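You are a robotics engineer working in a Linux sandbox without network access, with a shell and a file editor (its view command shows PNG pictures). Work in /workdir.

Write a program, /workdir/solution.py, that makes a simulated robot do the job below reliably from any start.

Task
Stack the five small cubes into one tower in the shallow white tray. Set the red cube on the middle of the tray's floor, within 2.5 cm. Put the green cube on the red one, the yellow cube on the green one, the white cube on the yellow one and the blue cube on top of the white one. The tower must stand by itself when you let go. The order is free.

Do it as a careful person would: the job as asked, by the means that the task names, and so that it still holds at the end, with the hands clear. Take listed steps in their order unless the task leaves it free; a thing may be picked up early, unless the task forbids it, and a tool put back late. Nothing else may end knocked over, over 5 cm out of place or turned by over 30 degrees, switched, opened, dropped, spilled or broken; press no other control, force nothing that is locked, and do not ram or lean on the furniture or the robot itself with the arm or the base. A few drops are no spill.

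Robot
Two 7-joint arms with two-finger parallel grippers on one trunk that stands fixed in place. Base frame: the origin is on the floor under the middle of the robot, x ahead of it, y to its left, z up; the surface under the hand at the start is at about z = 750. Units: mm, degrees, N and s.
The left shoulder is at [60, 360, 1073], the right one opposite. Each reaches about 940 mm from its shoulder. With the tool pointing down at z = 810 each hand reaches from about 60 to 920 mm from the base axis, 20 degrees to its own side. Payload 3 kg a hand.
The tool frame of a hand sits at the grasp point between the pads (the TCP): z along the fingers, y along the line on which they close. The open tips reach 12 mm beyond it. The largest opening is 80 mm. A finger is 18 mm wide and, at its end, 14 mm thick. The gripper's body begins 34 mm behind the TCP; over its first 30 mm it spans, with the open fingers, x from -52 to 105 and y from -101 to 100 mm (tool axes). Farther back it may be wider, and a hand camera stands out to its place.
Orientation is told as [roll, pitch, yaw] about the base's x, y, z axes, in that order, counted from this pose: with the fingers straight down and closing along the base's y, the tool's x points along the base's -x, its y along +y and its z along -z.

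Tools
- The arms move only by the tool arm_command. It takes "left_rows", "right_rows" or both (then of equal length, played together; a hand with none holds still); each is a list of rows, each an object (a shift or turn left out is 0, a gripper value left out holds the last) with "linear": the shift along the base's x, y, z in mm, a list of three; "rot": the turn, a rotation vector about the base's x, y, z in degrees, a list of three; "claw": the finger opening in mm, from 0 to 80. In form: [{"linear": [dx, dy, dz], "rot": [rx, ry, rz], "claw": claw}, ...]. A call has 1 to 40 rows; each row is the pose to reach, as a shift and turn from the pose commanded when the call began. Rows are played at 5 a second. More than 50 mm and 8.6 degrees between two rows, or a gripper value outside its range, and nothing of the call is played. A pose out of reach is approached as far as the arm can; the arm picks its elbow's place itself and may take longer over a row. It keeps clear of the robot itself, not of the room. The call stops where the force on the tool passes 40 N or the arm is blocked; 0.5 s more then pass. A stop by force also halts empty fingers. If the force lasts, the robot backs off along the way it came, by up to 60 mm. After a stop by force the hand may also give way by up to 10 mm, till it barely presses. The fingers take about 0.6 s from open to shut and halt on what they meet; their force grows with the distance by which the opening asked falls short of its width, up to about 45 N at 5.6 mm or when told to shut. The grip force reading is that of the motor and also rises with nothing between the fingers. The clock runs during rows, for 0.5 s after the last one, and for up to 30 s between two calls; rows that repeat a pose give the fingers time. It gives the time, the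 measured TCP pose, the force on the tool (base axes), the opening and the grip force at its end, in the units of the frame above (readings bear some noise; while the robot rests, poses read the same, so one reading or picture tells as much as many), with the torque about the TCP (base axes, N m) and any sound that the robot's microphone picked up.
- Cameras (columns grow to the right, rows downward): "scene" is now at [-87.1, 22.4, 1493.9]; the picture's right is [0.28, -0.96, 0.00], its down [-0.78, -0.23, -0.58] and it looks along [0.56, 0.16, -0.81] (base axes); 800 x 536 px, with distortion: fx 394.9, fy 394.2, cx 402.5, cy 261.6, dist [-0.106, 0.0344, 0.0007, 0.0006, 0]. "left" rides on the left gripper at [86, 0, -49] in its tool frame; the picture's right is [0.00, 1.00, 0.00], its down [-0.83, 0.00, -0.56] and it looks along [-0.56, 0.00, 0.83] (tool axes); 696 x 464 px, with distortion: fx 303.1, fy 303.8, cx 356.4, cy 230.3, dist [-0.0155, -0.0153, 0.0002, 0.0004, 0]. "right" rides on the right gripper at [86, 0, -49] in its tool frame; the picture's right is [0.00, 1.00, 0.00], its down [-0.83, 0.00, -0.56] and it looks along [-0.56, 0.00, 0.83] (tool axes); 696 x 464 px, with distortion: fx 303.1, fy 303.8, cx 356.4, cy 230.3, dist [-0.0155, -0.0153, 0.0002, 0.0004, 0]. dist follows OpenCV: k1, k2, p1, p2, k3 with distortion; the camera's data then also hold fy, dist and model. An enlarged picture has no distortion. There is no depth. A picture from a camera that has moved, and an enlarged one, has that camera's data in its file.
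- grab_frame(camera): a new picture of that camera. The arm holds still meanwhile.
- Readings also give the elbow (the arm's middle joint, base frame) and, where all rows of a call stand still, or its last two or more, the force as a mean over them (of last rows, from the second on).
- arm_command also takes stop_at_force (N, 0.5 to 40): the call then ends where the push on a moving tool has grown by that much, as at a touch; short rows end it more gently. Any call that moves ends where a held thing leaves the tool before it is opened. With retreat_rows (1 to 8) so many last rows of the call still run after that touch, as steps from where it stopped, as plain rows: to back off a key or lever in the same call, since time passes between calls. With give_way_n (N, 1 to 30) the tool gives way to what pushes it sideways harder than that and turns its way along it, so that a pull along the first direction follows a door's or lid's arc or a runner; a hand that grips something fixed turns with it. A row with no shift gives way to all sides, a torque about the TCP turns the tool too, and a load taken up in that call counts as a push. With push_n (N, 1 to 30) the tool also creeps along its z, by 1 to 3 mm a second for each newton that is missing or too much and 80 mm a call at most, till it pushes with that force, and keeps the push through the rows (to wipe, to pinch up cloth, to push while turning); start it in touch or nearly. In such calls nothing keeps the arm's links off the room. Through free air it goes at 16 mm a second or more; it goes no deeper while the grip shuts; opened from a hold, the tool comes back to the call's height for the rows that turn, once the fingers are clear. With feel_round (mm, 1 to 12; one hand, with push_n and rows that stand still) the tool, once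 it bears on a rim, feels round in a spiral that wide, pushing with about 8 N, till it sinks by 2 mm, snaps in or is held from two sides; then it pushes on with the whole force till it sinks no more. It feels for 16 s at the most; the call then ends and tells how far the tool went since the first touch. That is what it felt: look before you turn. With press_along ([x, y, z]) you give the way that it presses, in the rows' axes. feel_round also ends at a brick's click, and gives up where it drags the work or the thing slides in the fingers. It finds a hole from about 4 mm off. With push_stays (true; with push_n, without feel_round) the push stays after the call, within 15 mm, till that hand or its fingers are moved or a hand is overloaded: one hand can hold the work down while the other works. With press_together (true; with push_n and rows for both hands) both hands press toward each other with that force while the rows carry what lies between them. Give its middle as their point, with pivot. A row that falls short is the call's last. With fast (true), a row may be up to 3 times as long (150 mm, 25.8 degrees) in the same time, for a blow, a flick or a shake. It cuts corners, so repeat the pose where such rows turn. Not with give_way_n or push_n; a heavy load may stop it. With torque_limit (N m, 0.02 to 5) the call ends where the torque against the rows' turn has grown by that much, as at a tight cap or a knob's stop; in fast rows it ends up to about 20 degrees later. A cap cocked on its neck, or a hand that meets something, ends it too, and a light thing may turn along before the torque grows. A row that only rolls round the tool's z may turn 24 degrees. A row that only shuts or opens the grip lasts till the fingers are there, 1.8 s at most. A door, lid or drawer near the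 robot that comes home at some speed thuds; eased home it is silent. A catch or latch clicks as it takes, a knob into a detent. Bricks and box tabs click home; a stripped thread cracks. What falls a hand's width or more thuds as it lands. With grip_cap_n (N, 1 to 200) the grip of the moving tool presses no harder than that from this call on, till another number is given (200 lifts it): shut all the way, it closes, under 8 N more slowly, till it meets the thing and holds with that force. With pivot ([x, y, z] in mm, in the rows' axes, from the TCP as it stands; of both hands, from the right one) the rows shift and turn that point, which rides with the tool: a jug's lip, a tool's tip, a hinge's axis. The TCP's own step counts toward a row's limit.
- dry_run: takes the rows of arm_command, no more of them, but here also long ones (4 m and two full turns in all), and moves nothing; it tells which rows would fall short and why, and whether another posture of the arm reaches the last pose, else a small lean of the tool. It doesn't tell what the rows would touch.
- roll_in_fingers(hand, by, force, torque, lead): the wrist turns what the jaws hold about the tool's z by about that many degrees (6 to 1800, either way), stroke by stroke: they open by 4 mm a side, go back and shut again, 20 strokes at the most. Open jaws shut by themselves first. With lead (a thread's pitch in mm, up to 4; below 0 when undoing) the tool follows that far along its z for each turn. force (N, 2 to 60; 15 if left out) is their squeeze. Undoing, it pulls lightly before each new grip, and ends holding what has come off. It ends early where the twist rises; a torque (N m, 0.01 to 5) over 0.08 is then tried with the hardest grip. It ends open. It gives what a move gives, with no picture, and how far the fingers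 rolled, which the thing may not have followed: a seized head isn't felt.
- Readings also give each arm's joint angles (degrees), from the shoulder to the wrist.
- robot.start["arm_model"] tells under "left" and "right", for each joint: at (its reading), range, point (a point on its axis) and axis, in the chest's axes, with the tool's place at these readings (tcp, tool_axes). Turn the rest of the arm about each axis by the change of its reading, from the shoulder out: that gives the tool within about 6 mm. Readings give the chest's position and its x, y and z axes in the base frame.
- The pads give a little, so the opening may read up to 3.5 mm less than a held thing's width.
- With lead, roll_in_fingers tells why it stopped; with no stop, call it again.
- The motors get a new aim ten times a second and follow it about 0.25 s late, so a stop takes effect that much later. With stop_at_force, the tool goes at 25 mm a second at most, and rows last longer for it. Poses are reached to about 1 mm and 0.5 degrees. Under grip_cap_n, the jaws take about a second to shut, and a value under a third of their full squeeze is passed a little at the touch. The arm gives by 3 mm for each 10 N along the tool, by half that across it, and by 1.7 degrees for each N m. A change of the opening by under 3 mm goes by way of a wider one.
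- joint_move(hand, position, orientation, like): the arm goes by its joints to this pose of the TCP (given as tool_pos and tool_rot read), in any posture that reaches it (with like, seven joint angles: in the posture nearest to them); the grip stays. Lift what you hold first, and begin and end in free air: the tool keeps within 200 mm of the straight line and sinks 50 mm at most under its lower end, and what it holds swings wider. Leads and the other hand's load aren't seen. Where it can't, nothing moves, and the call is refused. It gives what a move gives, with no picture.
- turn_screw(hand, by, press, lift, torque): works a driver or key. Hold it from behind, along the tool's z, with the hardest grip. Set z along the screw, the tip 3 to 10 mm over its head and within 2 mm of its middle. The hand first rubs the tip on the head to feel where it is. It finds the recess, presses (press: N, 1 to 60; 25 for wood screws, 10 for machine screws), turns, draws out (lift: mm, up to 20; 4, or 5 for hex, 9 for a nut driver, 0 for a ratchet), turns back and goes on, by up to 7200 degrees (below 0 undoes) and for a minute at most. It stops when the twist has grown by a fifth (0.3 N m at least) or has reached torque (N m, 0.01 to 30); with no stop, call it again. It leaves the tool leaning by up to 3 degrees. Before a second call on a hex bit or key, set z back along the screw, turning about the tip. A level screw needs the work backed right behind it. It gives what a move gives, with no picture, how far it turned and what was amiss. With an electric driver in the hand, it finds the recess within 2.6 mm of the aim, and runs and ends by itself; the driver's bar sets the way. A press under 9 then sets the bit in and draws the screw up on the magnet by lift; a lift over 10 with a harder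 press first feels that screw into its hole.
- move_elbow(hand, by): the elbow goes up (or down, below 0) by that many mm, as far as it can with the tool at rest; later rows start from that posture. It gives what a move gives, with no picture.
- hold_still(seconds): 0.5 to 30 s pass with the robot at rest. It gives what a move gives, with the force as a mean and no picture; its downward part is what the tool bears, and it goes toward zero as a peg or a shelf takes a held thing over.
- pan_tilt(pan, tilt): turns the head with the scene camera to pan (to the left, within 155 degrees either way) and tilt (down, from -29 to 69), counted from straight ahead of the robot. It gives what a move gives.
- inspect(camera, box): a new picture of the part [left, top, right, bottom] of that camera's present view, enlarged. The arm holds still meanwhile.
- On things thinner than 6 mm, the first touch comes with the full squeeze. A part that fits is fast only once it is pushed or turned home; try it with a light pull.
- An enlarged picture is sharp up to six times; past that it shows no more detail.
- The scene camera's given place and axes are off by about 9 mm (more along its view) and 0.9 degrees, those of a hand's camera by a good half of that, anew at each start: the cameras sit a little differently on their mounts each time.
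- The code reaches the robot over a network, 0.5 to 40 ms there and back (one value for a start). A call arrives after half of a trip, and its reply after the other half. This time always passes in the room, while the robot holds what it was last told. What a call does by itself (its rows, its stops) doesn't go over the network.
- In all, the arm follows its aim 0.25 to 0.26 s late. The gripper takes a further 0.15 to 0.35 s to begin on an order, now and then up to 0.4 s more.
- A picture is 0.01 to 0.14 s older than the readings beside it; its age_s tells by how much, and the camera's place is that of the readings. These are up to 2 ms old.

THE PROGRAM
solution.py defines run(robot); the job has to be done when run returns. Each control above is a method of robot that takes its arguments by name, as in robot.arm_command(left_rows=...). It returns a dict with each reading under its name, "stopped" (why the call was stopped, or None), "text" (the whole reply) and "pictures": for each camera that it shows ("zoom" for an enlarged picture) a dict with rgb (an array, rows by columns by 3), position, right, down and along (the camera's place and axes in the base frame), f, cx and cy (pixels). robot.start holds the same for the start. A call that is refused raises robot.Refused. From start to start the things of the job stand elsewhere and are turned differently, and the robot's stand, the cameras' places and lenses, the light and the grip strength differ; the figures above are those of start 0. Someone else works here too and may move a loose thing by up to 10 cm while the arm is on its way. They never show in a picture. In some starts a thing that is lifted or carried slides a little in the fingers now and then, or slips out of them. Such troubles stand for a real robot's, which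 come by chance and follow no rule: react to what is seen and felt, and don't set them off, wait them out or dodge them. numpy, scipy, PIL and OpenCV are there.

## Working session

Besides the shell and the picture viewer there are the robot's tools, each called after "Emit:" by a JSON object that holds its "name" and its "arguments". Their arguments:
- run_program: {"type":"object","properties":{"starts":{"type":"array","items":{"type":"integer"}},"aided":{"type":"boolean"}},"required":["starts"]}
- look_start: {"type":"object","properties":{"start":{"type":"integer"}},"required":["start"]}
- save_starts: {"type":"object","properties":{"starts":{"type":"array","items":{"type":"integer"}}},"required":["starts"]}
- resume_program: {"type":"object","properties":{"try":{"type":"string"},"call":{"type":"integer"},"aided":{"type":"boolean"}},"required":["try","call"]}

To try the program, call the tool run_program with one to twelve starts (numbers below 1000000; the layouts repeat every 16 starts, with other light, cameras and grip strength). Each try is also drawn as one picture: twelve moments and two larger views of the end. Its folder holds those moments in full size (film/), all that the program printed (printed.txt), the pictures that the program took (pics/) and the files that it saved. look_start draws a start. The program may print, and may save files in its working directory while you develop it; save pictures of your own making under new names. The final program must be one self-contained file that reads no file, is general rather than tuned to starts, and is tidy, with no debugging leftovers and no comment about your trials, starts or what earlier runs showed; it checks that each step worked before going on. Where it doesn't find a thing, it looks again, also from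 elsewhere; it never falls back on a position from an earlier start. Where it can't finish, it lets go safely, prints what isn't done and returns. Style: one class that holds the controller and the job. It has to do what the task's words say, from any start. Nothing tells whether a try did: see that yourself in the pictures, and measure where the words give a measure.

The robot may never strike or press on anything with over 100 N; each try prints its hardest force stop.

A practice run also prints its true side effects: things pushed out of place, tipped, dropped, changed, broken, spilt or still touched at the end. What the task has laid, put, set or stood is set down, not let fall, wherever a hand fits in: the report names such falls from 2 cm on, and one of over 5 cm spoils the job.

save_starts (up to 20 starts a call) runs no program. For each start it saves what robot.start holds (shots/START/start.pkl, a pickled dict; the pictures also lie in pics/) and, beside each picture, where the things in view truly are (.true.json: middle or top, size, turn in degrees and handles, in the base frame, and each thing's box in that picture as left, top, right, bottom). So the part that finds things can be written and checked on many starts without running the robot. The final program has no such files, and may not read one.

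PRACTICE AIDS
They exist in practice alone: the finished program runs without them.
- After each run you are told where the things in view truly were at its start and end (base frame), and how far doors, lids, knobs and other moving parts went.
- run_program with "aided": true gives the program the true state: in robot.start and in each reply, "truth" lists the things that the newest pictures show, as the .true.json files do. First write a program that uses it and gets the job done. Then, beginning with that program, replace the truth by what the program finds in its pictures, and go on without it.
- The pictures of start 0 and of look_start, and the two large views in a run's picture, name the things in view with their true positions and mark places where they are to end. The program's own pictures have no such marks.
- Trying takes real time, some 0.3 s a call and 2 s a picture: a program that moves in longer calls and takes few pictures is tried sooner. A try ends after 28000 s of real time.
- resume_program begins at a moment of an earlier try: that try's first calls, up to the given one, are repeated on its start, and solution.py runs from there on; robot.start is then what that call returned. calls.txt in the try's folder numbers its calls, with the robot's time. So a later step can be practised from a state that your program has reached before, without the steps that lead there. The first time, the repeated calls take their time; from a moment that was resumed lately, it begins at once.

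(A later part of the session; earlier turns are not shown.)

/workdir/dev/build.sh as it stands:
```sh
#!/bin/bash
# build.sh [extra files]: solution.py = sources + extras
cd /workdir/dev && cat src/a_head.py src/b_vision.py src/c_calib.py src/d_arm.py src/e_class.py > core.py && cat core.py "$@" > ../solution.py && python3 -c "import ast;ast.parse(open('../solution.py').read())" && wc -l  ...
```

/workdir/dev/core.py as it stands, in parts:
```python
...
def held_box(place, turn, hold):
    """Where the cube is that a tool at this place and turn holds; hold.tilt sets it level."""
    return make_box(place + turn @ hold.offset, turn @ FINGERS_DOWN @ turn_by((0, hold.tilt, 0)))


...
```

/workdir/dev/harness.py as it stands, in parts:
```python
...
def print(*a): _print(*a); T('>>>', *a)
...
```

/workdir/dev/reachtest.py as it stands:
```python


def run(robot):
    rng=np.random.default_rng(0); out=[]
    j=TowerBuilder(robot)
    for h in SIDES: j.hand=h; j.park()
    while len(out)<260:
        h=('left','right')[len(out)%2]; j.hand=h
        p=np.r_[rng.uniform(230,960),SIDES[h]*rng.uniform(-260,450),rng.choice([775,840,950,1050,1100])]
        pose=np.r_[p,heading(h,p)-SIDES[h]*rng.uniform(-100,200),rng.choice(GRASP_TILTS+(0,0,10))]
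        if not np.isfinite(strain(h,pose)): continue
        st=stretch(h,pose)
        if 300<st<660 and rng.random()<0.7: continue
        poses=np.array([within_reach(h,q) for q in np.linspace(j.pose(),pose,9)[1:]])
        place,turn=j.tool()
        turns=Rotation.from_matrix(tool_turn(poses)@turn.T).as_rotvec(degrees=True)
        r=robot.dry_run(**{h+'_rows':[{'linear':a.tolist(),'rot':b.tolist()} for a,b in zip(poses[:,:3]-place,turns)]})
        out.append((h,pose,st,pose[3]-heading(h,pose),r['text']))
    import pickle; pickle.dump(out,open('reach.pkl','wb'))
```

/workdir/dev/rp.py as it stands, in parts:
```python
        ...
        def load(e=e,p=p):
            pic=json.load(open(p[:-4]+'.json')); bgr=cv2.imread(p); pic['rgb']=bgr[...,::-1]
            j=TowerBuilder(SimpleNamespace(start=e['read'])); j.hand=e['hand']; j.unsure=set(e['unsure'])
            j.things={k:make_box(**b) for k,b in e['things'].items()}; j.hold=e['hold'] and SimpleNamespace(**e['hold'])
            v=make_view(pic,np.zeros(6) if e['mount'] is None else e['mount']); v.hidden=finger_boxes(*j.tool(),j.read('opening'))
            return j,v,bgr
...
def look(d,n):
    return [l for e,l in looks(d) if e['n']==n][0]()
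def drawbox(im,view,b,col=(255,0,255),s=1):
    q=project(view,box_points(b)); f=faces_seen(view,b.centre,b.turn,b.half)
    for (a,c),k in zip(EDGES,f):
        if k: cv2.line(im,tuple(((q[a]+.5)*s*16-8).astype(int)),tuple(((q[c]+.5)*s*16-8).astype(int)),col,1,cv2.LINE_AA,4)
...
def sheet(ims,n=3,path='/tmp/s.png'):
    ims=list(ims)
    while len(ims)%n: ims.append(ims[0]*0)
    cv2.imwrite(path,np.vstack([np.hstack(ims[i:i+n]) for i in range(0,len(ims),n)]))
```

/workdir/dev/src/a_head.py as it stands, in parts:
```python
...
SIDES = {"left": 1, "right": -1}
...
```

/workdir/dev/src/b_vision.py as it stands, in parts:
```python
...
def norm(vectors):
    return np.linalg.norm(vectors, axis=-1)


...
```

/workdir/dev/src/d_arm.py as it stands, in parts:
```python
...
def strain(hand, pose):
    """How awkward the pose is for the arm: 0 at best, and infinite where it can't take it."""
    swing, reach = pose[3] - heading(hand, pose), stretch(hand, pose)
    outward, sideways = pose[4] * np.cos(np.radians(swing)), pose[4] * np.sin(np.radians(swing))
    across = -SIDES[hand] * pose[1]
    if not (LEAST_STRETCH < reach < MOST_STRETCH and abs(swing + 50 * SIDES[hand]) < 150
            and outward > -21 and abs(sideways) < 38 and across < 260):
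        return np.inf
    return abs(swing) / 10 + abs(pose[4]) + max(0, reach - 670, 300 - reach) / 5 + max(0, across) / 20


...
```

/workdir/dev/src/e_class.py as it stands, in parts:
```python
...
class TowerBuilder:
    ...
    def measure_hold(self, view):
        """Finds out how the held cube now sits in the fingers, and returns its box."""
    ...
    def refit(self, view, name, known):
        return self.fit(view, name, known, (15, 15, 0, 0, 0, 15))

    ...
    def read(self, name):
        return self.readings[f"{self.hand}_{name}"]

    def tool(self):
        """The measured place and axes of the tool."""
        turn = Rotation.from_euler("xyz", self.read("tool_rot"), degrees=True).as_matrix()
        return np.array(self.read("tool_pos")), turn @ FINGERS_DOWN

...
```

Emit:
{"name": "run_program", "arguments": {"starts": [0], "aided": true}}

```text
start 0: the program ran to its end; ended at 9 s after 262 calls; force stops 0; side effects: none; picture: runs/010_start0/film.png
truly, at the start (base frame, mm): small cube middle [510.0, 158.0, 770.0], turned 157.0 degrees; cube tray top [550.0, -50.0, 752.0], turned -94.0 degrees; small cube middle [672.0, -43.0, 770.0], turned 40.0 degrees; small cube middle [749.0, -222.0, 770.0], turned -33.0 degrees; small cube middle [587.0, 345.0, 770.0], turned -53.0 degrees; small blue cube middle [822.0, 226.0, 773.0], turned -53.0 degrees; cube tray middle [550.0, -50.0, 760.0], turned -90.0 degrees; mini screwdriver middle [760.0, 231.0, 756.0], turned -106.0 degrees; four-way jumper plug middle [845.0, 30.0, 751.0], turned -121.0 degrees; near silicone mat middle [768.0, 213.0, 752.0], turned -88.0 degrees; white ribbon connector middle [696.0, 434.0, 753.0], turned -85.0 degrees; white jumper ribbon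 middle [698.0, 509.0, 771.0]; purple jumper ribbon middle [726.0, 522.0, 774.0]; white jumper wire middle [921.0, 79.0, 753.0]; spare ribbon cable middle [915.0, 88.0, 753.0]; black jumper wire middle [923.0, 80.0, 753.0]
truly, at the end (base frame, mm): small cube middle [510.0, 158.0, 770.0], turned 157.0 degrees; cube tray top [550.0, -50.0, 752.0], turned -94.0 degrees; small cube middle [672.0, -43.0, 770.0], turned 40.0 degrees; small cube middle [749.0, -222.0, 770.0], turned -33.0 degrees; small cube middle [587.0, 345.0, 770.0], turned -53.0 degrees; small blue cube middle [822.0, 226.0, 773.0], turned -53.0 degrees; white ribbon connector middle [696.0, 434.0, 753.0], turned -85.0 degrees; white jumper ribbon middle [698.0, 509.0, 771.0]; parts scale tare button middle [639.0, -620.0, 769.0], slid to -0.0 (shut 0.0, open 2.0); purple jumper ribbon middle [726.0, 522.0, 774.0]; navy ribbon plug middle [703.0, 561.0, 768.0], turned -89.0 degrees; violet ribbon plug middle [710.0, 556.0, 768.0], turned -89.0 degrees
truly, parts that move: parts scale tare button slides from 0 (shut) to 2 (open) mm: -0 at the start, -0 to -0 on the way, -0 at the end
```

```bash
cd /workdir/dev && cat > t9.py <<'EOF'
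from rp import *
import re
R=pickle.load(open('/workdir/runs/010_start0/reach.pkl','rb'))
bad=[r for r in R if 'every row is in reach' not in r[4]]
print(len(R),len(bad)); print(bad[0][4][:700])
for h,p,st,sw,t in bad:
    rows=re.findall(r'rows? ([\d, to-]+)',t)
    print(h[0],p.round(),round(st),'swing',round(-SIDES[h]*sw),'|',re.sub(r'\s+',' ',t)[:150])
EOF
python3 t9.py
```

```text
260 33
right hand would fall short: row 8 (row 8: joint 2, 7 at its end (1 is at the shoulder); short by 2.0 mm and 13.0 degrees; another posture of the arm reaches the last pose)
r [ 255. -258. 1100.  187.   10.] 297 swing 159 | right hand would fall short: row 8 (row 8: joint 2, 7 at its end (1 is at the shoulder); short by 2.0 mm and 13.0 degrees; another posture of the arm 
l [ 614.  -40.  950. -203.  -30.] 506 swing 167 | left hand would fall short: row 8 (row 8: joint 7 at its end (1 is at the shoulder); short by 4.0 mm and 24.0 degrees; another posture of the arm reac
l [ 467.  249. 1050. -215.  -30.] 274 swing 200 | left hand would fall short: row 7, 8 (row 7: joint 2, 7 at its end (1 is at the shoulder); short by 3.0 mm and 12.0 degrees; another posture of the ar
l [ 286.  119.  950. -189.   10.] 288 swing 142 | left hand would fall short: row 8 (row 8: joint 2, 7 at its end (1 is at the shoulder); short by 7.0 mm and 40.0 degrees; another posture of the arm r
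l [ 563. -228. 1050. -222.    0.] 710 swing 172 | left hand would fall short: row 7, 8 (row 7: joint 7 at its end (1 is at the shoulder); short by 15.0 mm and 60.0 degrees; another posture of the arm 
l [ 633. -129. 1050. -215.    0.] 691 swing 175 | left hand would fall short: row 7, 8 (row 7: joint 7 at its end (1 is at the shoulder); short by 12.0 mm and 55.0 degrees; another posture of the arm 
l [ 668. -155.  775. -198.  -15.] 673 swing 158 | left hand would fall short: row 8 (row 8: joint 7 at its end (1 is at the shoulder); short by 14.0 mm and 53.0 degrees; another posture of the arm rea
l [ 409. -231.  840. -125.  -40.] 671 swing 65 | left hand would fall short: row 7, 8 (row 7: the arm would meet the other arm; short by 29.0 mm and 6.0 degrees; another posture of the arm reaches th
l [ 256.  268. 1100. -215.    0.] 267 swing 190 | left hand would fall short: row 7, 8 (row 7: joint 2, 7 at its end (1 is at the shoulder); short by 2.0 mm and 14.0 degrees; another posture of the ar
l [ 499.  157. 1050. -224.   10.] 473 swing 199 | left hand would fall short: row 7, 8 (row 7: joint 2, 7 at its end (1 is at the shoulder); short by 3.0 mm and 12.0 degrees; another posture of the ar
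l [ 350. -157.  950. -219.   20.] 584 swing 158 | left hand would fall short: row 7, 8 (row 7: joint 2, 7 at its end (1 is at the shoulder); short by 13.0 mm and 56.0 degrees; another posture of the a
r [ 786. -185.  950.  193.   10.] 703 swing 179 | right hand would fall short: row 8 (row 8: joint 7 at its end (1 is at the shoulder); short by 7.0 mm and 40.0 degrees; another posture of the arm rea
l [ 252.   28. 1100. -217.  -30.] 270 swing 157 | left hand would fall short: row 7, 8 (row 7: joint 2, 7 at its end (1 is at the shoulder); short by 9.0 mm and 52.0 degrees; another posture of the ar
r [ 441.  103. 1050.  198.    0.] 544 swing 147 | right hand would fall short: row 8 (row 8: joint 7 at its end (1 is at the shoulder); short by 9.0 mm and 50.0 degrees; another posture of the arm rea
l [ 486. -149.  775. -222.  -30.] 511 swing 172 | left hand would fall short: row 7, 8 (row 7: joint 7 at its end (1 is at the shoulder); short by 8.0 mm and 33.0 degrees; another posture of the arm r
l [ 479. -142. 1100. -218.  -48.] 455 swing 168 | left hand would fall short: row 7, 8 (row 7: joint 7 at its end (1 is at the shoulder); short by 9.0 mm and 43.0 degrees; another posture of the arm r
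r [820.  54. 950. 219. -30.] 687 swing 190 | right hand would fall short: row 7, 8 (row 7: joint 7 at its end (1 is at the shoulder); short by 9.0 mm and 39.0 degrees; another posture of the arm 
l [ 835.  -85. 1100. -215.  -48.] 689 swing 185 | left hand would fall short: row 7, 8 (row 7: the arm is stretched; short by 61.0 mm and 245.0 degrees; another posture of the arm reaches the last pos
r [403. 156. 775. 233.  20.] 612 swing 177 | right hand would fall short: row 7, 8 (row 7: joint 2, 7 at its end (1 is at the shoulder); short by 12.0 mm and 45.0 degrees; another posture of the 
l [ 621.  240. 1050. -190.   10.] 558 swing 178 | left hand would fall short: row 8 (row 8: joint 2, 7 at its end (1 is at the shoulder); short by 2.0 mm and 17.0 degrees; another posture of the arm r
r [ 241.  -40. 1050.  190.  -40.] 244 swing 129 | right hand would fall short: row 8 (row 8: joint 2, 7 at its end (1 is at the shoulder); short by 10.0 mm and 60.0 degrees; another posture of the arm
l [ 811.  317.  775. -181.   10.] 706 swing 177 | left hand would fall short: row 8 (row 8: joint 2, 7 at its end (1 is at the shoulder); short by 9.0 mm and 43.0 degrees; another posture of the arm r
r [ 551.  246. 1100.  247.  -48.] 581 swing 196 | right hand would fall short: row 6, 7, 8 (row 6: joint 7 at its end (1 is at the shoulder); short by 13.0 mm and 51.0 degrees; another posture of the 
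r [442. 245. 950. 246.   0.] 633 swing 188 | right hand would fall short: row 6, 7, 8 (row 6: joint 2, 7 at its end (1 is at the shoulder); short by 15.0 mm and 61.0 degrees; another posture of t
r [ 743.  -55. 1100.  202.    0.] 700 swing 178 | right hand would fall short: row 8 (row 8: joint 7 at its end (1 is at the shoulder); short by 7.0 mm and 40.0 degrees; another posture of the arm rea
l [ 305.   86.  840. -244.    0.] 281 swing 196 | left hand would fall short: row 6, 7, 8 (row 6: the arm would meet the robot's body; short by 6.0 mm and 41.0 degrees; another posture of the arm reac
l [ 501. -169. 1050. -195.   20.] 693 swing 145 | left hand would fall short: row 8 (row 8: joint 7 at its end (1 is at the shoulder); short by 14.0 mm and 66.0 degrees; another posture of the arm rea
l [ 633.   37.  840. -219.    0.] 570 swing 190 | left hand would fall short: row 7, 8 (row 7: joint 7 at its end (1 is at the shoulder); short by 6.0 mm and 34.0 degrees; another posture of the arm r
r [332. 229. 840. 189.  20.] 605 swing 124 | right hand would fall short: row 8 (row 8: the arm would meet the other arm; short by 22.0 mm and 88.0 degrees; another posture of the arm reaches the
l [ 434. -220. 1050.   27.   20.] 623 swing -85 | left hand would fall short: row 8 (row 8: the arm would meet the other arm; short by 20.0 mm and 1.0 degrees; no clear posture reaches the last pose f
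r [ 490. -148.  840.  205.   20.] 467 swing 178 | right hand would fall short: row 8 (row 8: joint 2, 7 at its end (1 is at the shoulder); short by 4.0 mm and 15.0 degrees; another posture of the arm 
l [ 481.  -29.  775. -195.    0.] 494 swing 153 | left hand would fall short: row 8 (row 8: joint 7 at its end (1 is at the shoulder); short by 8.0 mm and 43.0 degrees; another posture of the arm reac
r [ 632. -445. 1050.  181.    0.] 524 swing 190 | right hand would fall short: row 8 (row 8: joint 7 at its end (1 is at the shoulder); short by 1.0 mm and 7.0 degrees; another posture of the arm reac
```

```bash
cd /workdir/dev && sed -i 's/across < 260/across < 200/' src/d_arm.py && python3 - <<'EOF'
s=open('reachtest.py').read()
s=s.replace("        r=robot.dry_run","""        for i in range(1,len(turns)):
            alt=turns[i]*(1-360/max(norm(turns[i]),1e-6))
            if norm(alt-turns[i-1])<norm(turns[i]-turns[i-1]): turns[i]=alt
        r=robot.dry_run""").replace('default_rng(0)','default_rng(1)').replace('<260','<400')
open('reachtest.py','w').write(s)
EOF
./build.sh reachtest.py; sed -i 's/010_start0/011_start0/' t9.py
```

```text
995 core.py
```

Emit:
{"name": "run_program", "arguments": {"starts": [0], "aided": true}}

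```text
start 0: the program ran to its end; ended at 12 s after 402 calls; force stops 0; side effects: none; picture: runs/011_start0/film.png
truly, at the start (base frame, mm): small cube middle [510.0, 158.0, 770.0], turned 157.0 degrees; cube tray top [550.0, -50.0, 752.0], turned -94.0 degrees; small cube middle [672.0, -43.0, 770.0], turned 40.0 degrees; small cube middle [749.0, -222.0, 770.0], turned -33.0 degrees; small cube middle [587.0, 345.0, 770.0], turned -53.0 degrees; small blue cube middle [822.0, 226.0, 773.0], turned -53.0 degrees; cube tray middle [550.0, -50.0, 760.0], turned -90.0 degrees; mini screwdriver middle [760.0, 231.0, 756.0], turned -106.0 degrees; four-way jumper plug middle [845.0, 30.0, 751.0], turned -121.0 degrees; near silicone mat middle [768.0, 213.0, 752.0], turned -88.0 degrees; white ribbon connector middle [696.0, 434.0, 753.0], turned -85.0 degrees; white jumper ribbon middle [698.0, 509.0, 771.0]; purple jumper ribbon middle [726.0, 522.0, 774.0]; white jumper wire middle [921.0, 79.0, 753.0]; spare ribbon cable middle [915.0, 88.0, 753.0]; black jumper wire middle [923.0, 80.0, 753.0]
truly, at the end (base frame, mm): small cube middle [510.0, 158.0, 770.0], turned 157.0 degrees; cube tray top [550.0, -50.0, 752.0], turned -94.0 degrees; small cube middle [672.0, -43.0, 770.0], turned 40.0 degrees; small cube middle [749.0, -222.0, 770.0], turned -33.0 degrees; small cube middle [587.0, 345.0, 770.0], turned -53.0 degrees; small blue cube middle [822.0, 226.0, 773.0], turned -53.0 degrees; white ribbon connector middle [696.0, 434.0, 753.0], turned -85.0 degrees; white jumper ribbon middle [698.0, 509.0, 771.0]; parts scale tare button middle [639.0, -620.0, 769.0], slid to -0.0 (shut 0.0, open 2.0); purple jumper ribbon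 middle [726.0, 522.0, 774.0]; navy ribbon plug middle [703.0, 561.0, 768.0], turned -89.0 degrees; violet ribbon plug middle [710.0, 556.0, 768.0], turned -89.0 degrees
truly, parts that move: parts scale tare button slides from 0 (shut) to 2 (open) mm: -0 at the start, -0 to -0 on the way, -0 at the end
```

```bash
cd /workdir/dev && python3 t9.py | cut -c1-190
```

```text
400 3
left hand would fall short: row 8 (row 8: joint 5 at its end (1 is at the shoulder); short by 22.0 mm and 18.0 degrees; no clear posture reaches the last pose from here; it does with the too
l [ 375.  297.  775. -194.  -48.] 242 swing 182 | left hand would fall short: row 8 (row 8: joint 5 at its end (1 is at the shoulder); short by 22.0 mm and 18.0 degrees; no clear posture rea
r [ 361.  169. 1100.  130.  -30.] 610 swing 69 | right hand would fall short: row 8 (row 8: the arm would meet the other arm; short by 26.0 mm and 6.0 degrees; no clear posture reaches the l
r [ 415. -172.  775.  199.  -48.] 288 swing 171 | right hand would fall short: row 8 (row 8: joint 5 at its end (1 is at the shoulder); short by 4.0 mm and 2.0 degrees; no clear posture reac
```

```bash
cd /workdir/dev && sed -i 's/if not (LEAST_STRETCH < reach < MOST_STRETCH/if not (LEAST_STRETCH + 2 * max(0, outward) < reach < MOST_STRETCH/' src/d_arm.py && ./build.sh harness.py
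```

```text
995 core.py
```

Emit:
{"name": "run_program", "arguments": {"starts": [42,38,35,41,39,36]}}

```text
start 42: the program ran to its end; ended at 81 s after 44 calls; force stops 0; side effects: none; picture: runs/012_start42/film.png
truly, at the start (base frame, mm): small cube middle [609.0, 75.0, 770.0], turned 4.0 degrees; cube tray top [650.0, -100.0, 752.0], turned -94.0 degrees; small cube middle [902.0, -93.0, 770.0], turned -29.0 degrees; small cube middle [842.0, -172.0, 770.0], turned 0.0 degrees; small cube middle [705.0, 285.0, 770.0], turned 163.0 degrees; small blue cube middle [927.0, 204.0, 773.0], turned -1.0 degrees; cube tray middle [650.0, -100.0, 760.0], turned -90.0 degrees; white ribbon connector middle [796.0, 383.0, 753.0], turned -85.0 degrees; white jumper ribbon middle [798.0, 458.0, 771.0]; purple jumper ribbon middle [826.0, 472.0, 774.0]; navy ribbon plug middle [803.0, 511.0, 768.0], turned -89.0 degrees; white ribbon plug middle [821.0, 509.0, 768.0], turned -89.0 degrees; purple ribbon plug middle [835.0, 511.0, 768.0], turned -89.0 degrees; short capacitor middle [842.0, 502.0, 768.0], turned -89.0 degrees; wired breadboard middle [841.0, 488.0, 756.0], turned -89.0 degrees; purple ribbon connector middle [866.0, 443.0, 753.0], turned -8.0 degrees
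truly, at the end (base frame, mm): small cube middle [651.0, -101.0, 774.0], turned 0.0 degrees; cube tray top [650.0, -100.0, 752.0], turned -94.0 degrees; small cube middle [902.0, -93.0, 770.0], turned -29.0 degrees; small cube middle [842.0, -172.0, 770.0], turned 0.0 degrees; small cube middle [705.0, 285.0, 770.0], turned 163.0 degrees; small blue cube middle [927.0, 204.0, 773.0], turned -1.0 degrees
Set the red cube on the tray
Not done, as no hand can get at the green cube. Still to stack: green, yellow, white, blue

start 38: the program ran to its end; ended at 270 s after 160 calls; force stops 0; side effects: none; picture: runs/012_start38/film.png
truly, at the start (base frame, mm): small cube middle [561.0, -19.0, 770.0], turned 3.0 degrees; cube tray top [600.0, -150.0, 752.0], turned -94.0 degrees; small cube middle [832.0, -159.0, 770.0], turned -119.0 degrees; small cube middle [902.0, -294.0, 770.0], turned 111.0 degrees; small cube middle [649.0, 60.0, 770.0], turned -160.0 degrees; small blue cube middle [850.0, 111.0, 772.0], turned -113.0 degrees; cube tray middle [600.0, -150.0, 760.0], turned -90.0 degrees; white ribbon connector middle [746.0, 333.0, 753.0], turned -85.0 degrees; mini screwdriver middle [811.0, 131.0, 756.0], turned -106.0 degrees; white jumper ribbon middle [748.0, 408.0, 771.0]; near silicone mat middle [818.0, 113.0, 752.0], turned -88.0 degrees; purple jumper ribbon middle [776.0, 422.0, 774.0]; navy ribbon plug middle [753.0, 461.0, 768.0], turned -89.0 degrees; purple ribbon connector middle [816.0, 393.0, 753.0], turned -8.0 degrees; wired breadboard middle [791.0, 438.0, 756.0], turned -89.0 degrees; short capacitor middle [792.0, 452.0, 768.0], turned -89.0 degrees
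truly, at the end (base frame, mm): small cube middle [601.0, -150.0, 774.0], turned 0.0 degrees; cube tray top [600.0, -150.0, 752.0], turned -94.0 degrees; small cube middle [601.0, -150.0, 814.0], turned -180.0 degrees; small cube middle [600.0, -150.0, 854.0], turned 90.0 degrees; small cube middle [600.0, -149.0, 894.0], turned -180.0 degrees; small blue cube middle [599.0, -149.0, 934.0], turned -89.0 degrees; cube tray middle [600.0, -150.0, 760.0], turned -90.0 degrees; white jumper ribbon middle [748.0, 408.0, 771.0]; white ribbon connector middle [746.0, 333.0, 753.0], turned -85.0 degrees
Set the red cube on the tray
Looking again: the green cube would not come to rest in its place
Set the green cube aside
Set the green cube on the red one
Set the yellow cube on the green one
Set the white cube on the yellow one
Looking again: the blue cube is no longer between the fingers
Set the blue cube on the white one
The tower stands: red, green, yellow, white, blue

start 35: the program ran to its end; ended at 193 s after 115 calls; force stops 0; side effects: none; picture: runs/012_start35/film.png
truly, at the start (base frame, mm): small cube middle [539.0, 79.0, 770.0], turned -108.0 degrees; cube tray top [600.0, -150.0, 752.0], turned -94.0 degrees; small cube middle [780.0, -150.0, 770.0], turned -70.0 degrees; small cube middle [887.0, -284.0, 770.0], turned 127.0 degrees; small cube middle [638.0, 161.0, 770.0], turned -115.0 degrees; small blue cube middle [868.0, 92.0, 773.0], turned -110.0 degrees; cube tray middle [600.0, -150.0, 760.0], turned -90.0 degrees; white ribbon connector middle [746.0, 333.0, 753.0], turned -85.0 degrees; white jumper ribbon middle [748.0, 408.0, 771.0]; purple jumper ribbon middle [776.0, 422.0, 774.0]; mini screwdriver middle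 [811.0, 131.0, 756.0], turned -106.0 degrees; short capacitor middle [792.0, 452.0, 768.0], turned -89.0 degrees; purple ribbon plug middle [785.0, 461.0, 768.0], turned -89.0 degrees; purple ribbon connector middle [816.0, 393.0, 753.0], turned -8.0 degrees; wired breadboard middle [791.0, 438.0, 756.0], turned -89.0 degrees; near silicone mat middle [818.0, 113.0, 752.0], turned -88.0 degrees
truly, at the end (base frame, mm): small cube middle [603.0, -150.0, 774.0], turned -90.0 degrees; cube tray top [600.0, -150.0, 752.0], turned -94.0 degrees; small cube middle [602.0, -150.0, 814.0], turned -90.0 degrees; small cube middle [602.0, -151.0, 854.0], turned 89.0 degrees; small cube middle [603.0, -151.0, 894.0], turned -91.0 degrees; small blue cube middle [604.0, -150.0, 934.0], turned -91.0 degrees; cube tray middle [600.0, -150.0, 760.0], turned -90.0 degrees; white jumper ribbon middle [748.0, 408.0, 771.0]; white ribbon connector middle [746.0, 333.0, 753.0], turned -85.0 degrees
Set the red cube on the tray
Set the green cube on the red one
Set the yellow cube on the green one
Set the white cube on the yellow one
Set the blue cube on the white one
The tower stands: red, green, yellow, white, blue

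start 41: the program ran to its end; ended at 195 s after 117 calls; force stops 0; side effects: none; picture: runs/012_start41/film.png
truly, at the start (base frame, mm): small cube middle [322.0, 155.0, 770.0], turned -130.0 degrees; cube tray top [450.0, -50.0, 752.0], turned -94.0 degrees; small cube middle [742.0, -139.0, 770.0], turned 3.0 degrees; small cube middle [551.0, -176.0, 770.0], turned -48.0 degrees; small cube middle [451.0, 191.0, 770.0], turned 105.0 degrees; small blue cube middle [700.0, 211.0, 772.0], turned -113.0 degrees; cube tray middle [450.0, -50.0, 760.0], turned -90.0 degrees; mini screwdriver middle [661.0, 231.0, 756.0], turned -106.0 degrees; near silicone mat middle [668.0, 213.0, 752.0], turned -88.0 degrees; white ribbon connector middle [596.0, 433.0, 753.0], turned -85.0 degrees; four-way jumper plug middle [745.0, 30.0, 751.0], turned -121.0 degrees; white jumper ribbon middle [598.0, 508.0, 771.0]; purple jumper ribbon middle [626.0, 522.0, 774.0]; purple ribbon connector middle [666.0, 493.0, 753.0], turned -8.0 degrees; parts scale middle [625.0, -565.0, 759.0], turned -90.0 degrees; rainbow jumper ribbon middle [696.0, 516.0, 778.0]
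truly, at the end (base frame, mm): small cube middle [452.0, -50.0, 774.0], turned -90.0 degrees; cube tray top [450.0, -50.0, 752.0], turned -94.0 degrees; small cube middle [453.0, -50.0, 814.0], turned 0.0 degrees; small cube middle [451.0, -50.0, 854.0], turned -90.0 degrees; small cube middle [451.0, -50.0, 894.0], turned 90.0 degrees; small blue cube middle [451.0, -50.0, 934.0], turned -90.0 degrees; white jumper ribbon middle [598.0, 508.0, 771.0]; purple jumper ribbon middle [626.0, 522.0, 774.0]; parts scale tare button middle [539.0, -620.0, 769.0], slid to -0.0 (shut 0.0, open 2.0); parts scale middle [625.0, -565.0, 759.0], turned -90.0 degrees; wired breadboard middle [641.0, 538.0, 756.0], turned -89.0 degrees; navy jumper ribbon middle [680.0, 559.0, 792.0]; green craft mat middle [672.0, 514.0, 751.0], turned -89.0 degrees; violet jumper ribbon middle [694.0, 544.0, 784.0]; controller board middle [646.0, 592.0, 760.0], turned 91.0 degrees; mini screwdriver middle [661.0, 231.0, 756.0], turned -106.0 degrees
truly, parts that move: parts scale tare button slides from 0 (shut) to 2 (open) mm: -0 at the start, -0 to -0 on the way, -0 at the end; coarse current knob turns from 0 (shut) to 270 (open) degrees: 27 at the start, 27 to 27 on the way, 27 at the end; fine current knob turns from 0 (shut) to 270 (open) degrees: 185 at the start, 185 to 185 on the way, 185 at the end
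Set the red cube on the tray
Set the green cube on the red one
Set the yellow cube on the green one
Set the white cube on the yellow one
Set the blue cube on the white one
The tower stands: red, green, yellow, white, blue

start 39: the program ran to its end; ended at 195 s after 116 calls; force stops 0; side effects: none; picture: runs/012_start39/film.png
truly, at the start (base frame, mm): small cube middle [484.0, 40.0, 770.0], turned 36.0 degrees; cube tray top [500.0, -100.0, 752.0], turned -94.0 degrees; small cube middle [786.0, -98.0, 770.0], turned -121.0 degrees; small cube middle [641.0, -140.0, 770.0], turned 96.0 degrees; small cube middle [557.0, 119.0, 770.0], turned -110.0 degrees; small blue cube middle [769.0, 160.0, 773.0], turned -109.0 degrees; cube tray middle [500.0, -100.0, 760.0], turned -90.0 degrees; mini screwdriver middle [710.0, 181.0, 756.0], turned -106.0 degrees; white ribbon connector middle [646.0, 384.0, 753.0], turned -85.0 degrees; near silicone mat middle [718.0, 163.0, 752.0], turned -88.0 degrees; white jumper ribbon middle [648.0, 459.0, 771.0]; purple jumper ribbon middle [676.0, 472.0, 774.0]; purple ribbon connector middle [716.0, 443.0, 753.0], turned -8.0 degrees; rainbow jumper ribbon middle [746.0, 467.0, 778.0]; four-way jumper plug middle [795.0, -20.0, 751.0], turned -121.0 degrees; navy jumper ribbon middle [730.0, 509.0, 792.0]
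truly, at the end (base frame, mm): small cube middle [499.0, -101.0, 774.0], turned 0.0 degrees; cube tray top [500.0, -100.0, 752.0], turned -94.0 degrees; small cube middle [500.0, -101.0, 814.0], turned -90.0 degrees; small cube middle [501.0, -102.0, 854.0], turned 90.0 degrees; small cube middle [501.0, -102.0, 894.0], turned -90.0 degrees; small blue cube middle [502.0, -102.0, 934.0], turned -90.0 degrees; white jumper ribbon middle [648.0, 459.0, 771.0]; purple jumper ribbon middle [676.0, 472.0, 774.0]; wired breadboard middle [691.0, 488.0, 756.0], turned -89.0 degrees; parts scale tare button middle [589.0, -670.0, 769.0], slid to -0.0 (shut 0.0, open 2.0); cube tray middle [500.0, -100.0, 760.0], turned -90.0 degrees; navy jumper ribbon middle [730.0, 509.0, 792.0]; controller board middle [696.0, 542.0, 760.0], turned 91.0 degrees; green craft mat middle [722.0, 464.0, 751.0], turned -89.0 degrees; violet jumper ribbon middle [743.0, 494.0, 784.0]; rainbow jumper ribbon middle [746.0, 467.0, 778.0]
truly, parts that move: parts scale tare button slides from 0 (shut) to 2 (open) mm: -0 at the start, -0 to -0 on the way, -0 at the end; coarse current knob turns from 0 (shut) to 270 (open) degrees: 27 at the start, 27 to 27 on the way, 27 at the end
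Set the red cube on the tray
Set the green cube on the red one
Set the yellow cube on the green one
Set the white cube on the yellow one
Set the blue cube on the white one
The tower stands: red, green, yellow, white, blue

start 36: the program ran to its end; ended at 197 s after 115 calls; force stops 0; side effects: none; picture: runs/012_start36/film.png
truly, at the start (base frame, mm): small cube middle [496.0, 123.0, 770.0], turned -66.0 degrees; cube tray top [600.0, -150.0, 752.0], turned -94.0 degrees; small cube middle [751.0, -165.0, 770.0], turned 45.0 degrees; small cube middle [773.0, -303.0, 770.0], turned 119.0 degrees; small cube middle [613.0, 191.0, 770.0], turned -59.0 degrees; small blue cube middle [850.0, 111.0, 772.0], turned -113.0 degrees; cube tray middle [600.0, -150.0, 760.0], turned -90.0 degrees; mini screwdriver middle [811.0, 131.0, 756.0], turned -106.0 degrees; white ribbon connector middle [746.0, 333.0, 753.0], turned -85.0 degrees; near silicone mat middle [818.0, 113.0, 752.0], turned -88.0 degrees; white jumper ribbon middle [748.0, 408.0, 771.0]
truly, at the end (base frame, mm): small cube middle [599.0, -150.0, 774.0], turned -90.0 degrees; cube tray top [600.0, -150.0, 752.0], turned -94.0 degrees; small cube middle [599.0, -149.0, 814.0], turned 0.0 degrees; small cube middle [600.0, -148.0, 854.0], turned 90.0 degrees; small cube middle [600.0, -150.0, 894.0], turned -90.0 degrees; small blue cube middle [600.0, -150.0, 934.0], turned -90.0 degrees; cube tray middle [600.0, -150.0, 760.0], turned -90.0 degrees; white jumper ribbon middle [748.0, 408.0, 771.0]; white ribbon connector middle [746.0, 333.0, 753.0], turned -85.0 degrees
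Set the red cube on the tray
Set the green cube on the red one
Set the yellow cube on the green one
Set the white cube on the yellow one
Set the blue cube on the white one
The tower stands: red, green, yellow, white, blue
```

```bash
cd /workdir; grep -E "green|yellow" runs/012_start42/trace.txt | cut -c1-200; echo; sed -n '/^grasp green/,/Set the green cube aside/p' runs/012_start38/trace.txt | cut -c1-170 | head -60; echo; sed -n '/^grasp blue/,/Looking again/p' runs/012_start38/trace.txt | cut -c1-170 | head -20
```

```text
calibrate left {'blue': array([963.5, 222.3, 770.1]), 'green': array([922.9, -85.5, 772.9]), 'red': array([624.9,  86.1, 773. ]), 'tray': array([668.7, -91.7, 761.1]), 'white': array([729.8, 302.7, 77
mount [ 3.7  2.3  0.6 -0.5 -0.3 -0. ] unsure {'blue', 'green', 'yellow'}
calibrate right {'blue': array([919.4, 200. , 771.5]), 'green': array([895.8, -92.8, 766.4]), 'red': array([608.4,  74.5, 769.3]), 'tray': array([ 647.7, -101.5,  761.5]), 'white': array([705.3, 285.6
      refit yellow [ 848.7 -175.8  766.2] yaw 0.5 lean 1.2 s 1.00 (m 1.00 c 1.00 v 1.00)
    note yellow [ 848.7 -175.8  766.2] yaw 0.5 lean 1.2 s 1.00 (m 1.00 c 1.00 v 1.00)
      refit green [890.6 -83.5 763.3] yaw 44.7 lean 1.4 s 0.00 (m 0.00 c 0.00 v 0.00)
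      refit green [906.4 -94.6 765.2] yaw -29.6 lean 1.6 s 0.97 (m 0.97 c 1.00 v 0.58)
    note green [906.4 -94.6 765.2] yaw -29.6 lean 1.6 s 0.97 (m 0.97 c 1.00 v 0.58)
>>> Not done, as no hand can get at the green cube. Still to stack: green, yellow, white, blue

grasp green right [ 833.1 -162.9  772.8   60.8    9.4] open 72 cost 23 direct True set() stretch 696 0.1s
  #43 t76 r n1 [ 505.3 -185.2  942.6   21.4   10.1] err [ 0.2  0.  -0.2] F [-0.2  0.  -0.3] o 72.2 g 0.0  
  #44 t78 r n11 [ 835.  -163.1  836.9   60.8    9.4] err [ 1.9 -0.2 -0.9] F [ 0.6 -0.5  0. ] o 72.2 g 0.1  
  #45 look right
      refit green [ 831.8 -158.3  768.3] yaw -28.9 lean 0.8 s 1.00 (m 1.00 c 1.00 v 1.00)
    search green [ 831.8 -158.3  768.3] yaw -28.9 lean 0.8 s 1.00 (m 1.00 c 1.00 v 1.00) 0.0s
    note green [ 831.8 -158.3  768.3] yaw -28.9 lean 0.8 s 1.00 (m 1.00 c 1.00 v 1.00)
  #46 t80 r n3 [ 830.6 -158.3  837.7   61.1    9.2] err [-1.2  0.   0.8] F [ 0.5 -0.6 -0.1] o 72.2 g 0.0  
  #47 t83 r n15 [ 832.1 -158.4  773.2   61.1    9.2] err [ 0.3 -0.1 -0.1] F [-0.5  0.1 -0.4] o 72.2 g 0.1 {'stop_at_force': 5} 
  #48 look right
      refit green [ 831.7 -158.5  769.4] yaw -28.4 lean 0.4 s 0.97 (m 0.97 c 0.98 v 1.00)
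  #49 t85 r n1 [ 832.  -158.3  772.9   61.1    9.5] err [-0.1  0.1 -0.3] F [0.4 1.  0.2] o 39.6 g 38.0  
stack 1
  #50 t87 r n6 [ 831.1 -159.4  836.5   61.1    9.5] err [-0.9 -1.1 -0.5] F [-0.1  1.1  0.5] o 39.6 g 38.1  
  #51 t90 r n12 [ 601.8 -148.4  881.1   90.4   10. ] err [-0.   0.4  1.1] F [-1.  -0.2  0.1] o 39.6 g 38.2  
  #52 look right
    hold [ 601.5 -148.8  877.6] yaw 0.5 lean 0.7 s 0.90 (m 0.90 c 0.87 v 1.00) [1.  0.4 3.4] 9.6
      refit red [ 600.4 -148.9  772. ] yaw 0.4 lean 0.8 s 1.00 (m 1.00 c 1.00 v 1.00)
    search red [ 600.4 -148.9  772. ] yaw 0.4 lean 0.8 s 1.00 (m 1.00 c 1.00 v 1.00) 0.0s
    note red [ 600.4 -148.9  772. ] yaw 0.4 lean 0.8 s 1.00 (m 1.00 c 1.00 v 1.00)
  #53 t94 r n14 [ 600.6 -147.6  824.4   90.7    9.5] err [-0.1  0.9 -0.1] F [0.5 0.9 0. ] o 39.6 g 37.6 {'stop_at_force': 5} 
  #54 t96 r n17 [ 601.5 -148.1  817.    90.7    9.5] err [ 0.9 -0.5  7.5] F [-0.2 -0.7  0.3] o 39.6 g 37.5 {'stop_at_force': 3} ["stopped in row 12 (right hand): the forc
  #55 look right
    hold [ 599.5 -142.8  806.5] yaw 0.8 lean 13.7 s 0.68 (m 0.68 c 1.00 v 1.00) [-3.5  1.9 11.2] 23.2
  #56 t98 r n4 [ 601.4 -148.1  841.8   90.7    9.5] err [-0.1  0.  -0.2] F [-0.3 -0.3 -0.9] o 39.6 g 37.9  
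  #57 t99 r n4 [ 602.3 -156.9  880.8   90.4   23.5] err [ 0.  -0.4  0.8] F [ 0.1 -0.2 -0.1] o 39.6 g 38.1  
  #58 look right
    hold [ 601.6 -156.1  877.3] yaw 0.2 lean 14.0 s 0.98 (m 0.98 c 0.91 v 1.00) [0.7 0.7 3.5] 9.5
      refit red [ 600.4 -148.5  772.5] yaw 0.3 lean 0.5 s 1.00 (m 1.00 c 1.00 v 1.00)
    search red [ 600.4 -148.5  772.5] yaw 0.3 lean 0.5 s 1.00 (m 1.00 c 1.00 v 1.00) 0.1s
    note red [ 600.4 -148.5  772.5] yaw 0.3 lean 0.5 s 1.00 (m 1.00 c 1.00 v 1.00)
  #59 t101 r n5 [ 601.6 -148.3  879.7   90.2    9.2] err [ 0.6  0.1 -0.3] F [-0.1 -0.2  0.4] o 39.6 g 38.0  
  #60 look right
    hold [ 599.5 -142.4  869.1] yaw 0.3 lean 14.0 s 0.65 (m 0.65 c 1.00 v 1.00) [-4.2  2.  11.5] 23.2
      refit red [ 600.5 -148.5  771.9] yaw 0.3 lean 0.9 s 1.00 (m 1.00 c 1.00 v 1.00)
    search red [ 600.5 -148.5  771.9] yaw 0.3 lean 0.9 s 1.00 (m 1.00 c 1.00 v 1.00) 0.1s
    note red [ 600.5 -148.5  771.9] yaw 0.3 lean 0.9 s 1.00 (m 1.00 c 1.00 v 1.00)
  #61 t103 r n4 [ 601.8 -156.8  879.6   90.4   23.2] err [-0.8  0.1 -0.4] F [-0.4  0.   0.3] o 39.6 g 38.4  
  #62 look right
    hold [ 601.2 -156.1  875.7] yaw 0.2 lean 13.7 s 1.00 (m 1.00 c 0.91 v 1.00) [0.9 0.6 3.8] 9.5
      refit red [ 600.1 -148.6  772.1] yaw 0.2 lean 0.5 s 1.00 (m 1.00 c 1.00 v 1.00)
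    search red [ 600.1 -148.6  772.1] yaw 0.2 lean 0.5 s 1.00 (m 1.00 c 1.00 v 1.00) 0.1s
    note red [ 600.1 -148.6  772.1] yaw 0.2 lean 0.5 s 1.00 (m 1.00 c 1.00 v 1.00)
  #63 t105 r n4 [ 601.4 -148.8  879.6   90.2    9.6] err [ 0.7 -0.4 -0.4] F [-0.8 -0.2  0. ] o 39.6 g 37.9  
  #64 look right
    hold [ 599.3 -143.   869.5] yaw 0.2 lean 13.6 s 0.65 (m 0.65 c 1.00 v 1.00) [-4.   2.1 10.9] 23.2
      refit red [ 600.4 -148.6  772.3] yaw 0.3 lean 0.8 s 1.00 (m 1.00 c 1.00 v 1.00)
    search red [ 600.4 -148.6  772.3] yaw 0.3 lean 0.8 s 1.00 (m 1.00 c 1.00 v 1.00) 0.1s
    note red [ 600.4 -148.6  772.3] yaw 0.3 lean 0.8 s 1.00 (m 1.00 c 1.00 v 1.00)
>>> Looking again: the green cube would not come to rest in its place
set_aside
  #65 t108 r n11 [465.1  -8.  835.3  41.3  23.3] err [-0.3 -1.1  0.3] F [-0.3  0.6 -0.8] o 39.6 g 37.7  
  #66 t111 r n12 [465.4  -5.2 784.8  41.   23. ] err [-0.   1.7 -0.6] F [ 0.3 -0.4 -0.5] o 39.6 g 37.9 {'stop_at_force': 5} 
  #67 t112 r n3 [465.6  -6.  785.1  41.5  23. ] err [ 0.2  0.9 -0.3] F [-0.4  0.2 -0.1] o 39.6 g 38.2  
  #68 t115 r n17 [465.5  -6.  777.   41.5  23. ] err [-0.1  0.   6.6] F [0.6 0.1 1.4] o 39.6 g 38.1 {'stop_at_force': 3} ["stopped in row 13 (right hand): the force on th
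>>> Set the green cube aside
grasp green right [462.5  -6.  770.7  41.   -0.2] open 72 cost 5 direct True set() stretch 459 0.1s
  #77 t128 r n1 [ 802.3 -302.2  935.     4.5   10.1] err [0.  0.1 0. ] F [ 0.5 -0.4  0.1] o 71.6 g 0.0  
  #78 t131 r n14 [461.6  -5.6 837.9  41.1  -0.2] err [-0.9  0.4  1.2] F [-0.1  0.4  0. ] o 71.6 g 0.0  
  #79 look right

grasp blue left [851.5 112.1 776.1 -22.7  20.7] open 72 cost 25 direct True set() stretch 687 0.1s
  #132 t216 l n1 [ 525.5  -78.9 1060.9  -43.2   10. ] err [-0.1 -0.1  0.3] F [0.2 0.  0.8] o 71.7 g 0.0  
  #133 t219 l n13 [853.  112.2 842.8 -22.8  20.6] err [1.5 0.1 2.7] F [-0.3 -0.3  0.1] o 71.7 g 0.2  
  #134 look left
      refit blue [849.9 111.6 771.6] yaw -23.4 lean 0.6 s 1.00 (m 1.00 c 0.98 v 1.00)
    search blue [849.9 111.6 771.6] yaw -23.4 lean 0.6 s 1.00 (m 1.00 c 0.98 v 1.00) 0.0s
    note blue [849.9 111.6 771.6] yaw -23.4 lean 0.6 s 1.00 (m 1.00 c 0.98 v 1.00)
  #135 t221 l n3 [849.5 112.6 841.1 -23.2  20.5] err [-0.4  1.  -1.7] F [-0.2  0.6 -0.1] o 71.7 g 0.0  
  #136 t222 l n3 [849.5 111.2 842.9 -23.8  21. ] err [-0.4 -0.4  0.1] F [ 0.3 -0.8  0.3] o 71.7 g 0.0  
  #137 t226 l n16 [849.8 111.6 778.4 -23.2  20.5] err [-0.1 -0.   0.8] F [-0.2 -0.3  0.2] o 71.7 g 0.1 {'stop_at_force': 5} 
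  #138 look left
      refit blue [857.2 107.1 772. ] yaw 43.6 lean 1.1 s 0.65 (m 0.65 c 0.99 v 1.00)
>>> Looking again: the blue cube is no longer between the fingers
grasp blue left [ 849.3  111.1  778.  -203.5  -15.9] open 72 cost 40 direct True set() stretch 697 0.1s
  #144 t237 l n16 [ 802.9  126.6  890.6 -110.5   -3.1] err [ 1.   0.1 -0.9] F [-0.2 -0.5  0.7] o 71.7 g 0.1  
  #145 t241 l n16 [ 848.3  111.1  844.1 -203.4  -15.8] err [-1.  -0.   1.6] F [ 0.2 -0.9  0.5] o 71.7 g 0.1  
  #146 look left
      refit blue [849.5 111.  772.5] yaw -23.2 lean 0.2 s 1.00 (m 1.00 c 1.00 v 1.00)
    search blue [849.5 111.  772.5] yaw -23.2 lean 0.2 s 1.00 (m 1.00 c 1.00 v 1.00) 0.0s
    note blue [849.5 111.  772.5] yaw -23.2 lean 0.2 s 1.00 (m 1.00 c 1.00 v 1.00)
```

```bash
cd /workdir/dev && cat > t10.py <<'EOF'
from rp import *
ims=[]
for n in (52,55,60):
    j,v,im=look('012_start38',n); g=held_box(*j.tool(),j.hold); b=j.measure_hold(v); drawbox(im,v,g,(0,255,255)); drawbox(im,v,b); ims.append(im)
j,v,im=look('012_start38',138); g=j.things['blue']; b=j.refit(v,'blue',g); drawbox(im,v,g,(0,255,255)); drawbox(im,v,b); ims.append(im)
sheet(ims,2)
EOF
python3 t10.py
```

```text
(no output)
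```

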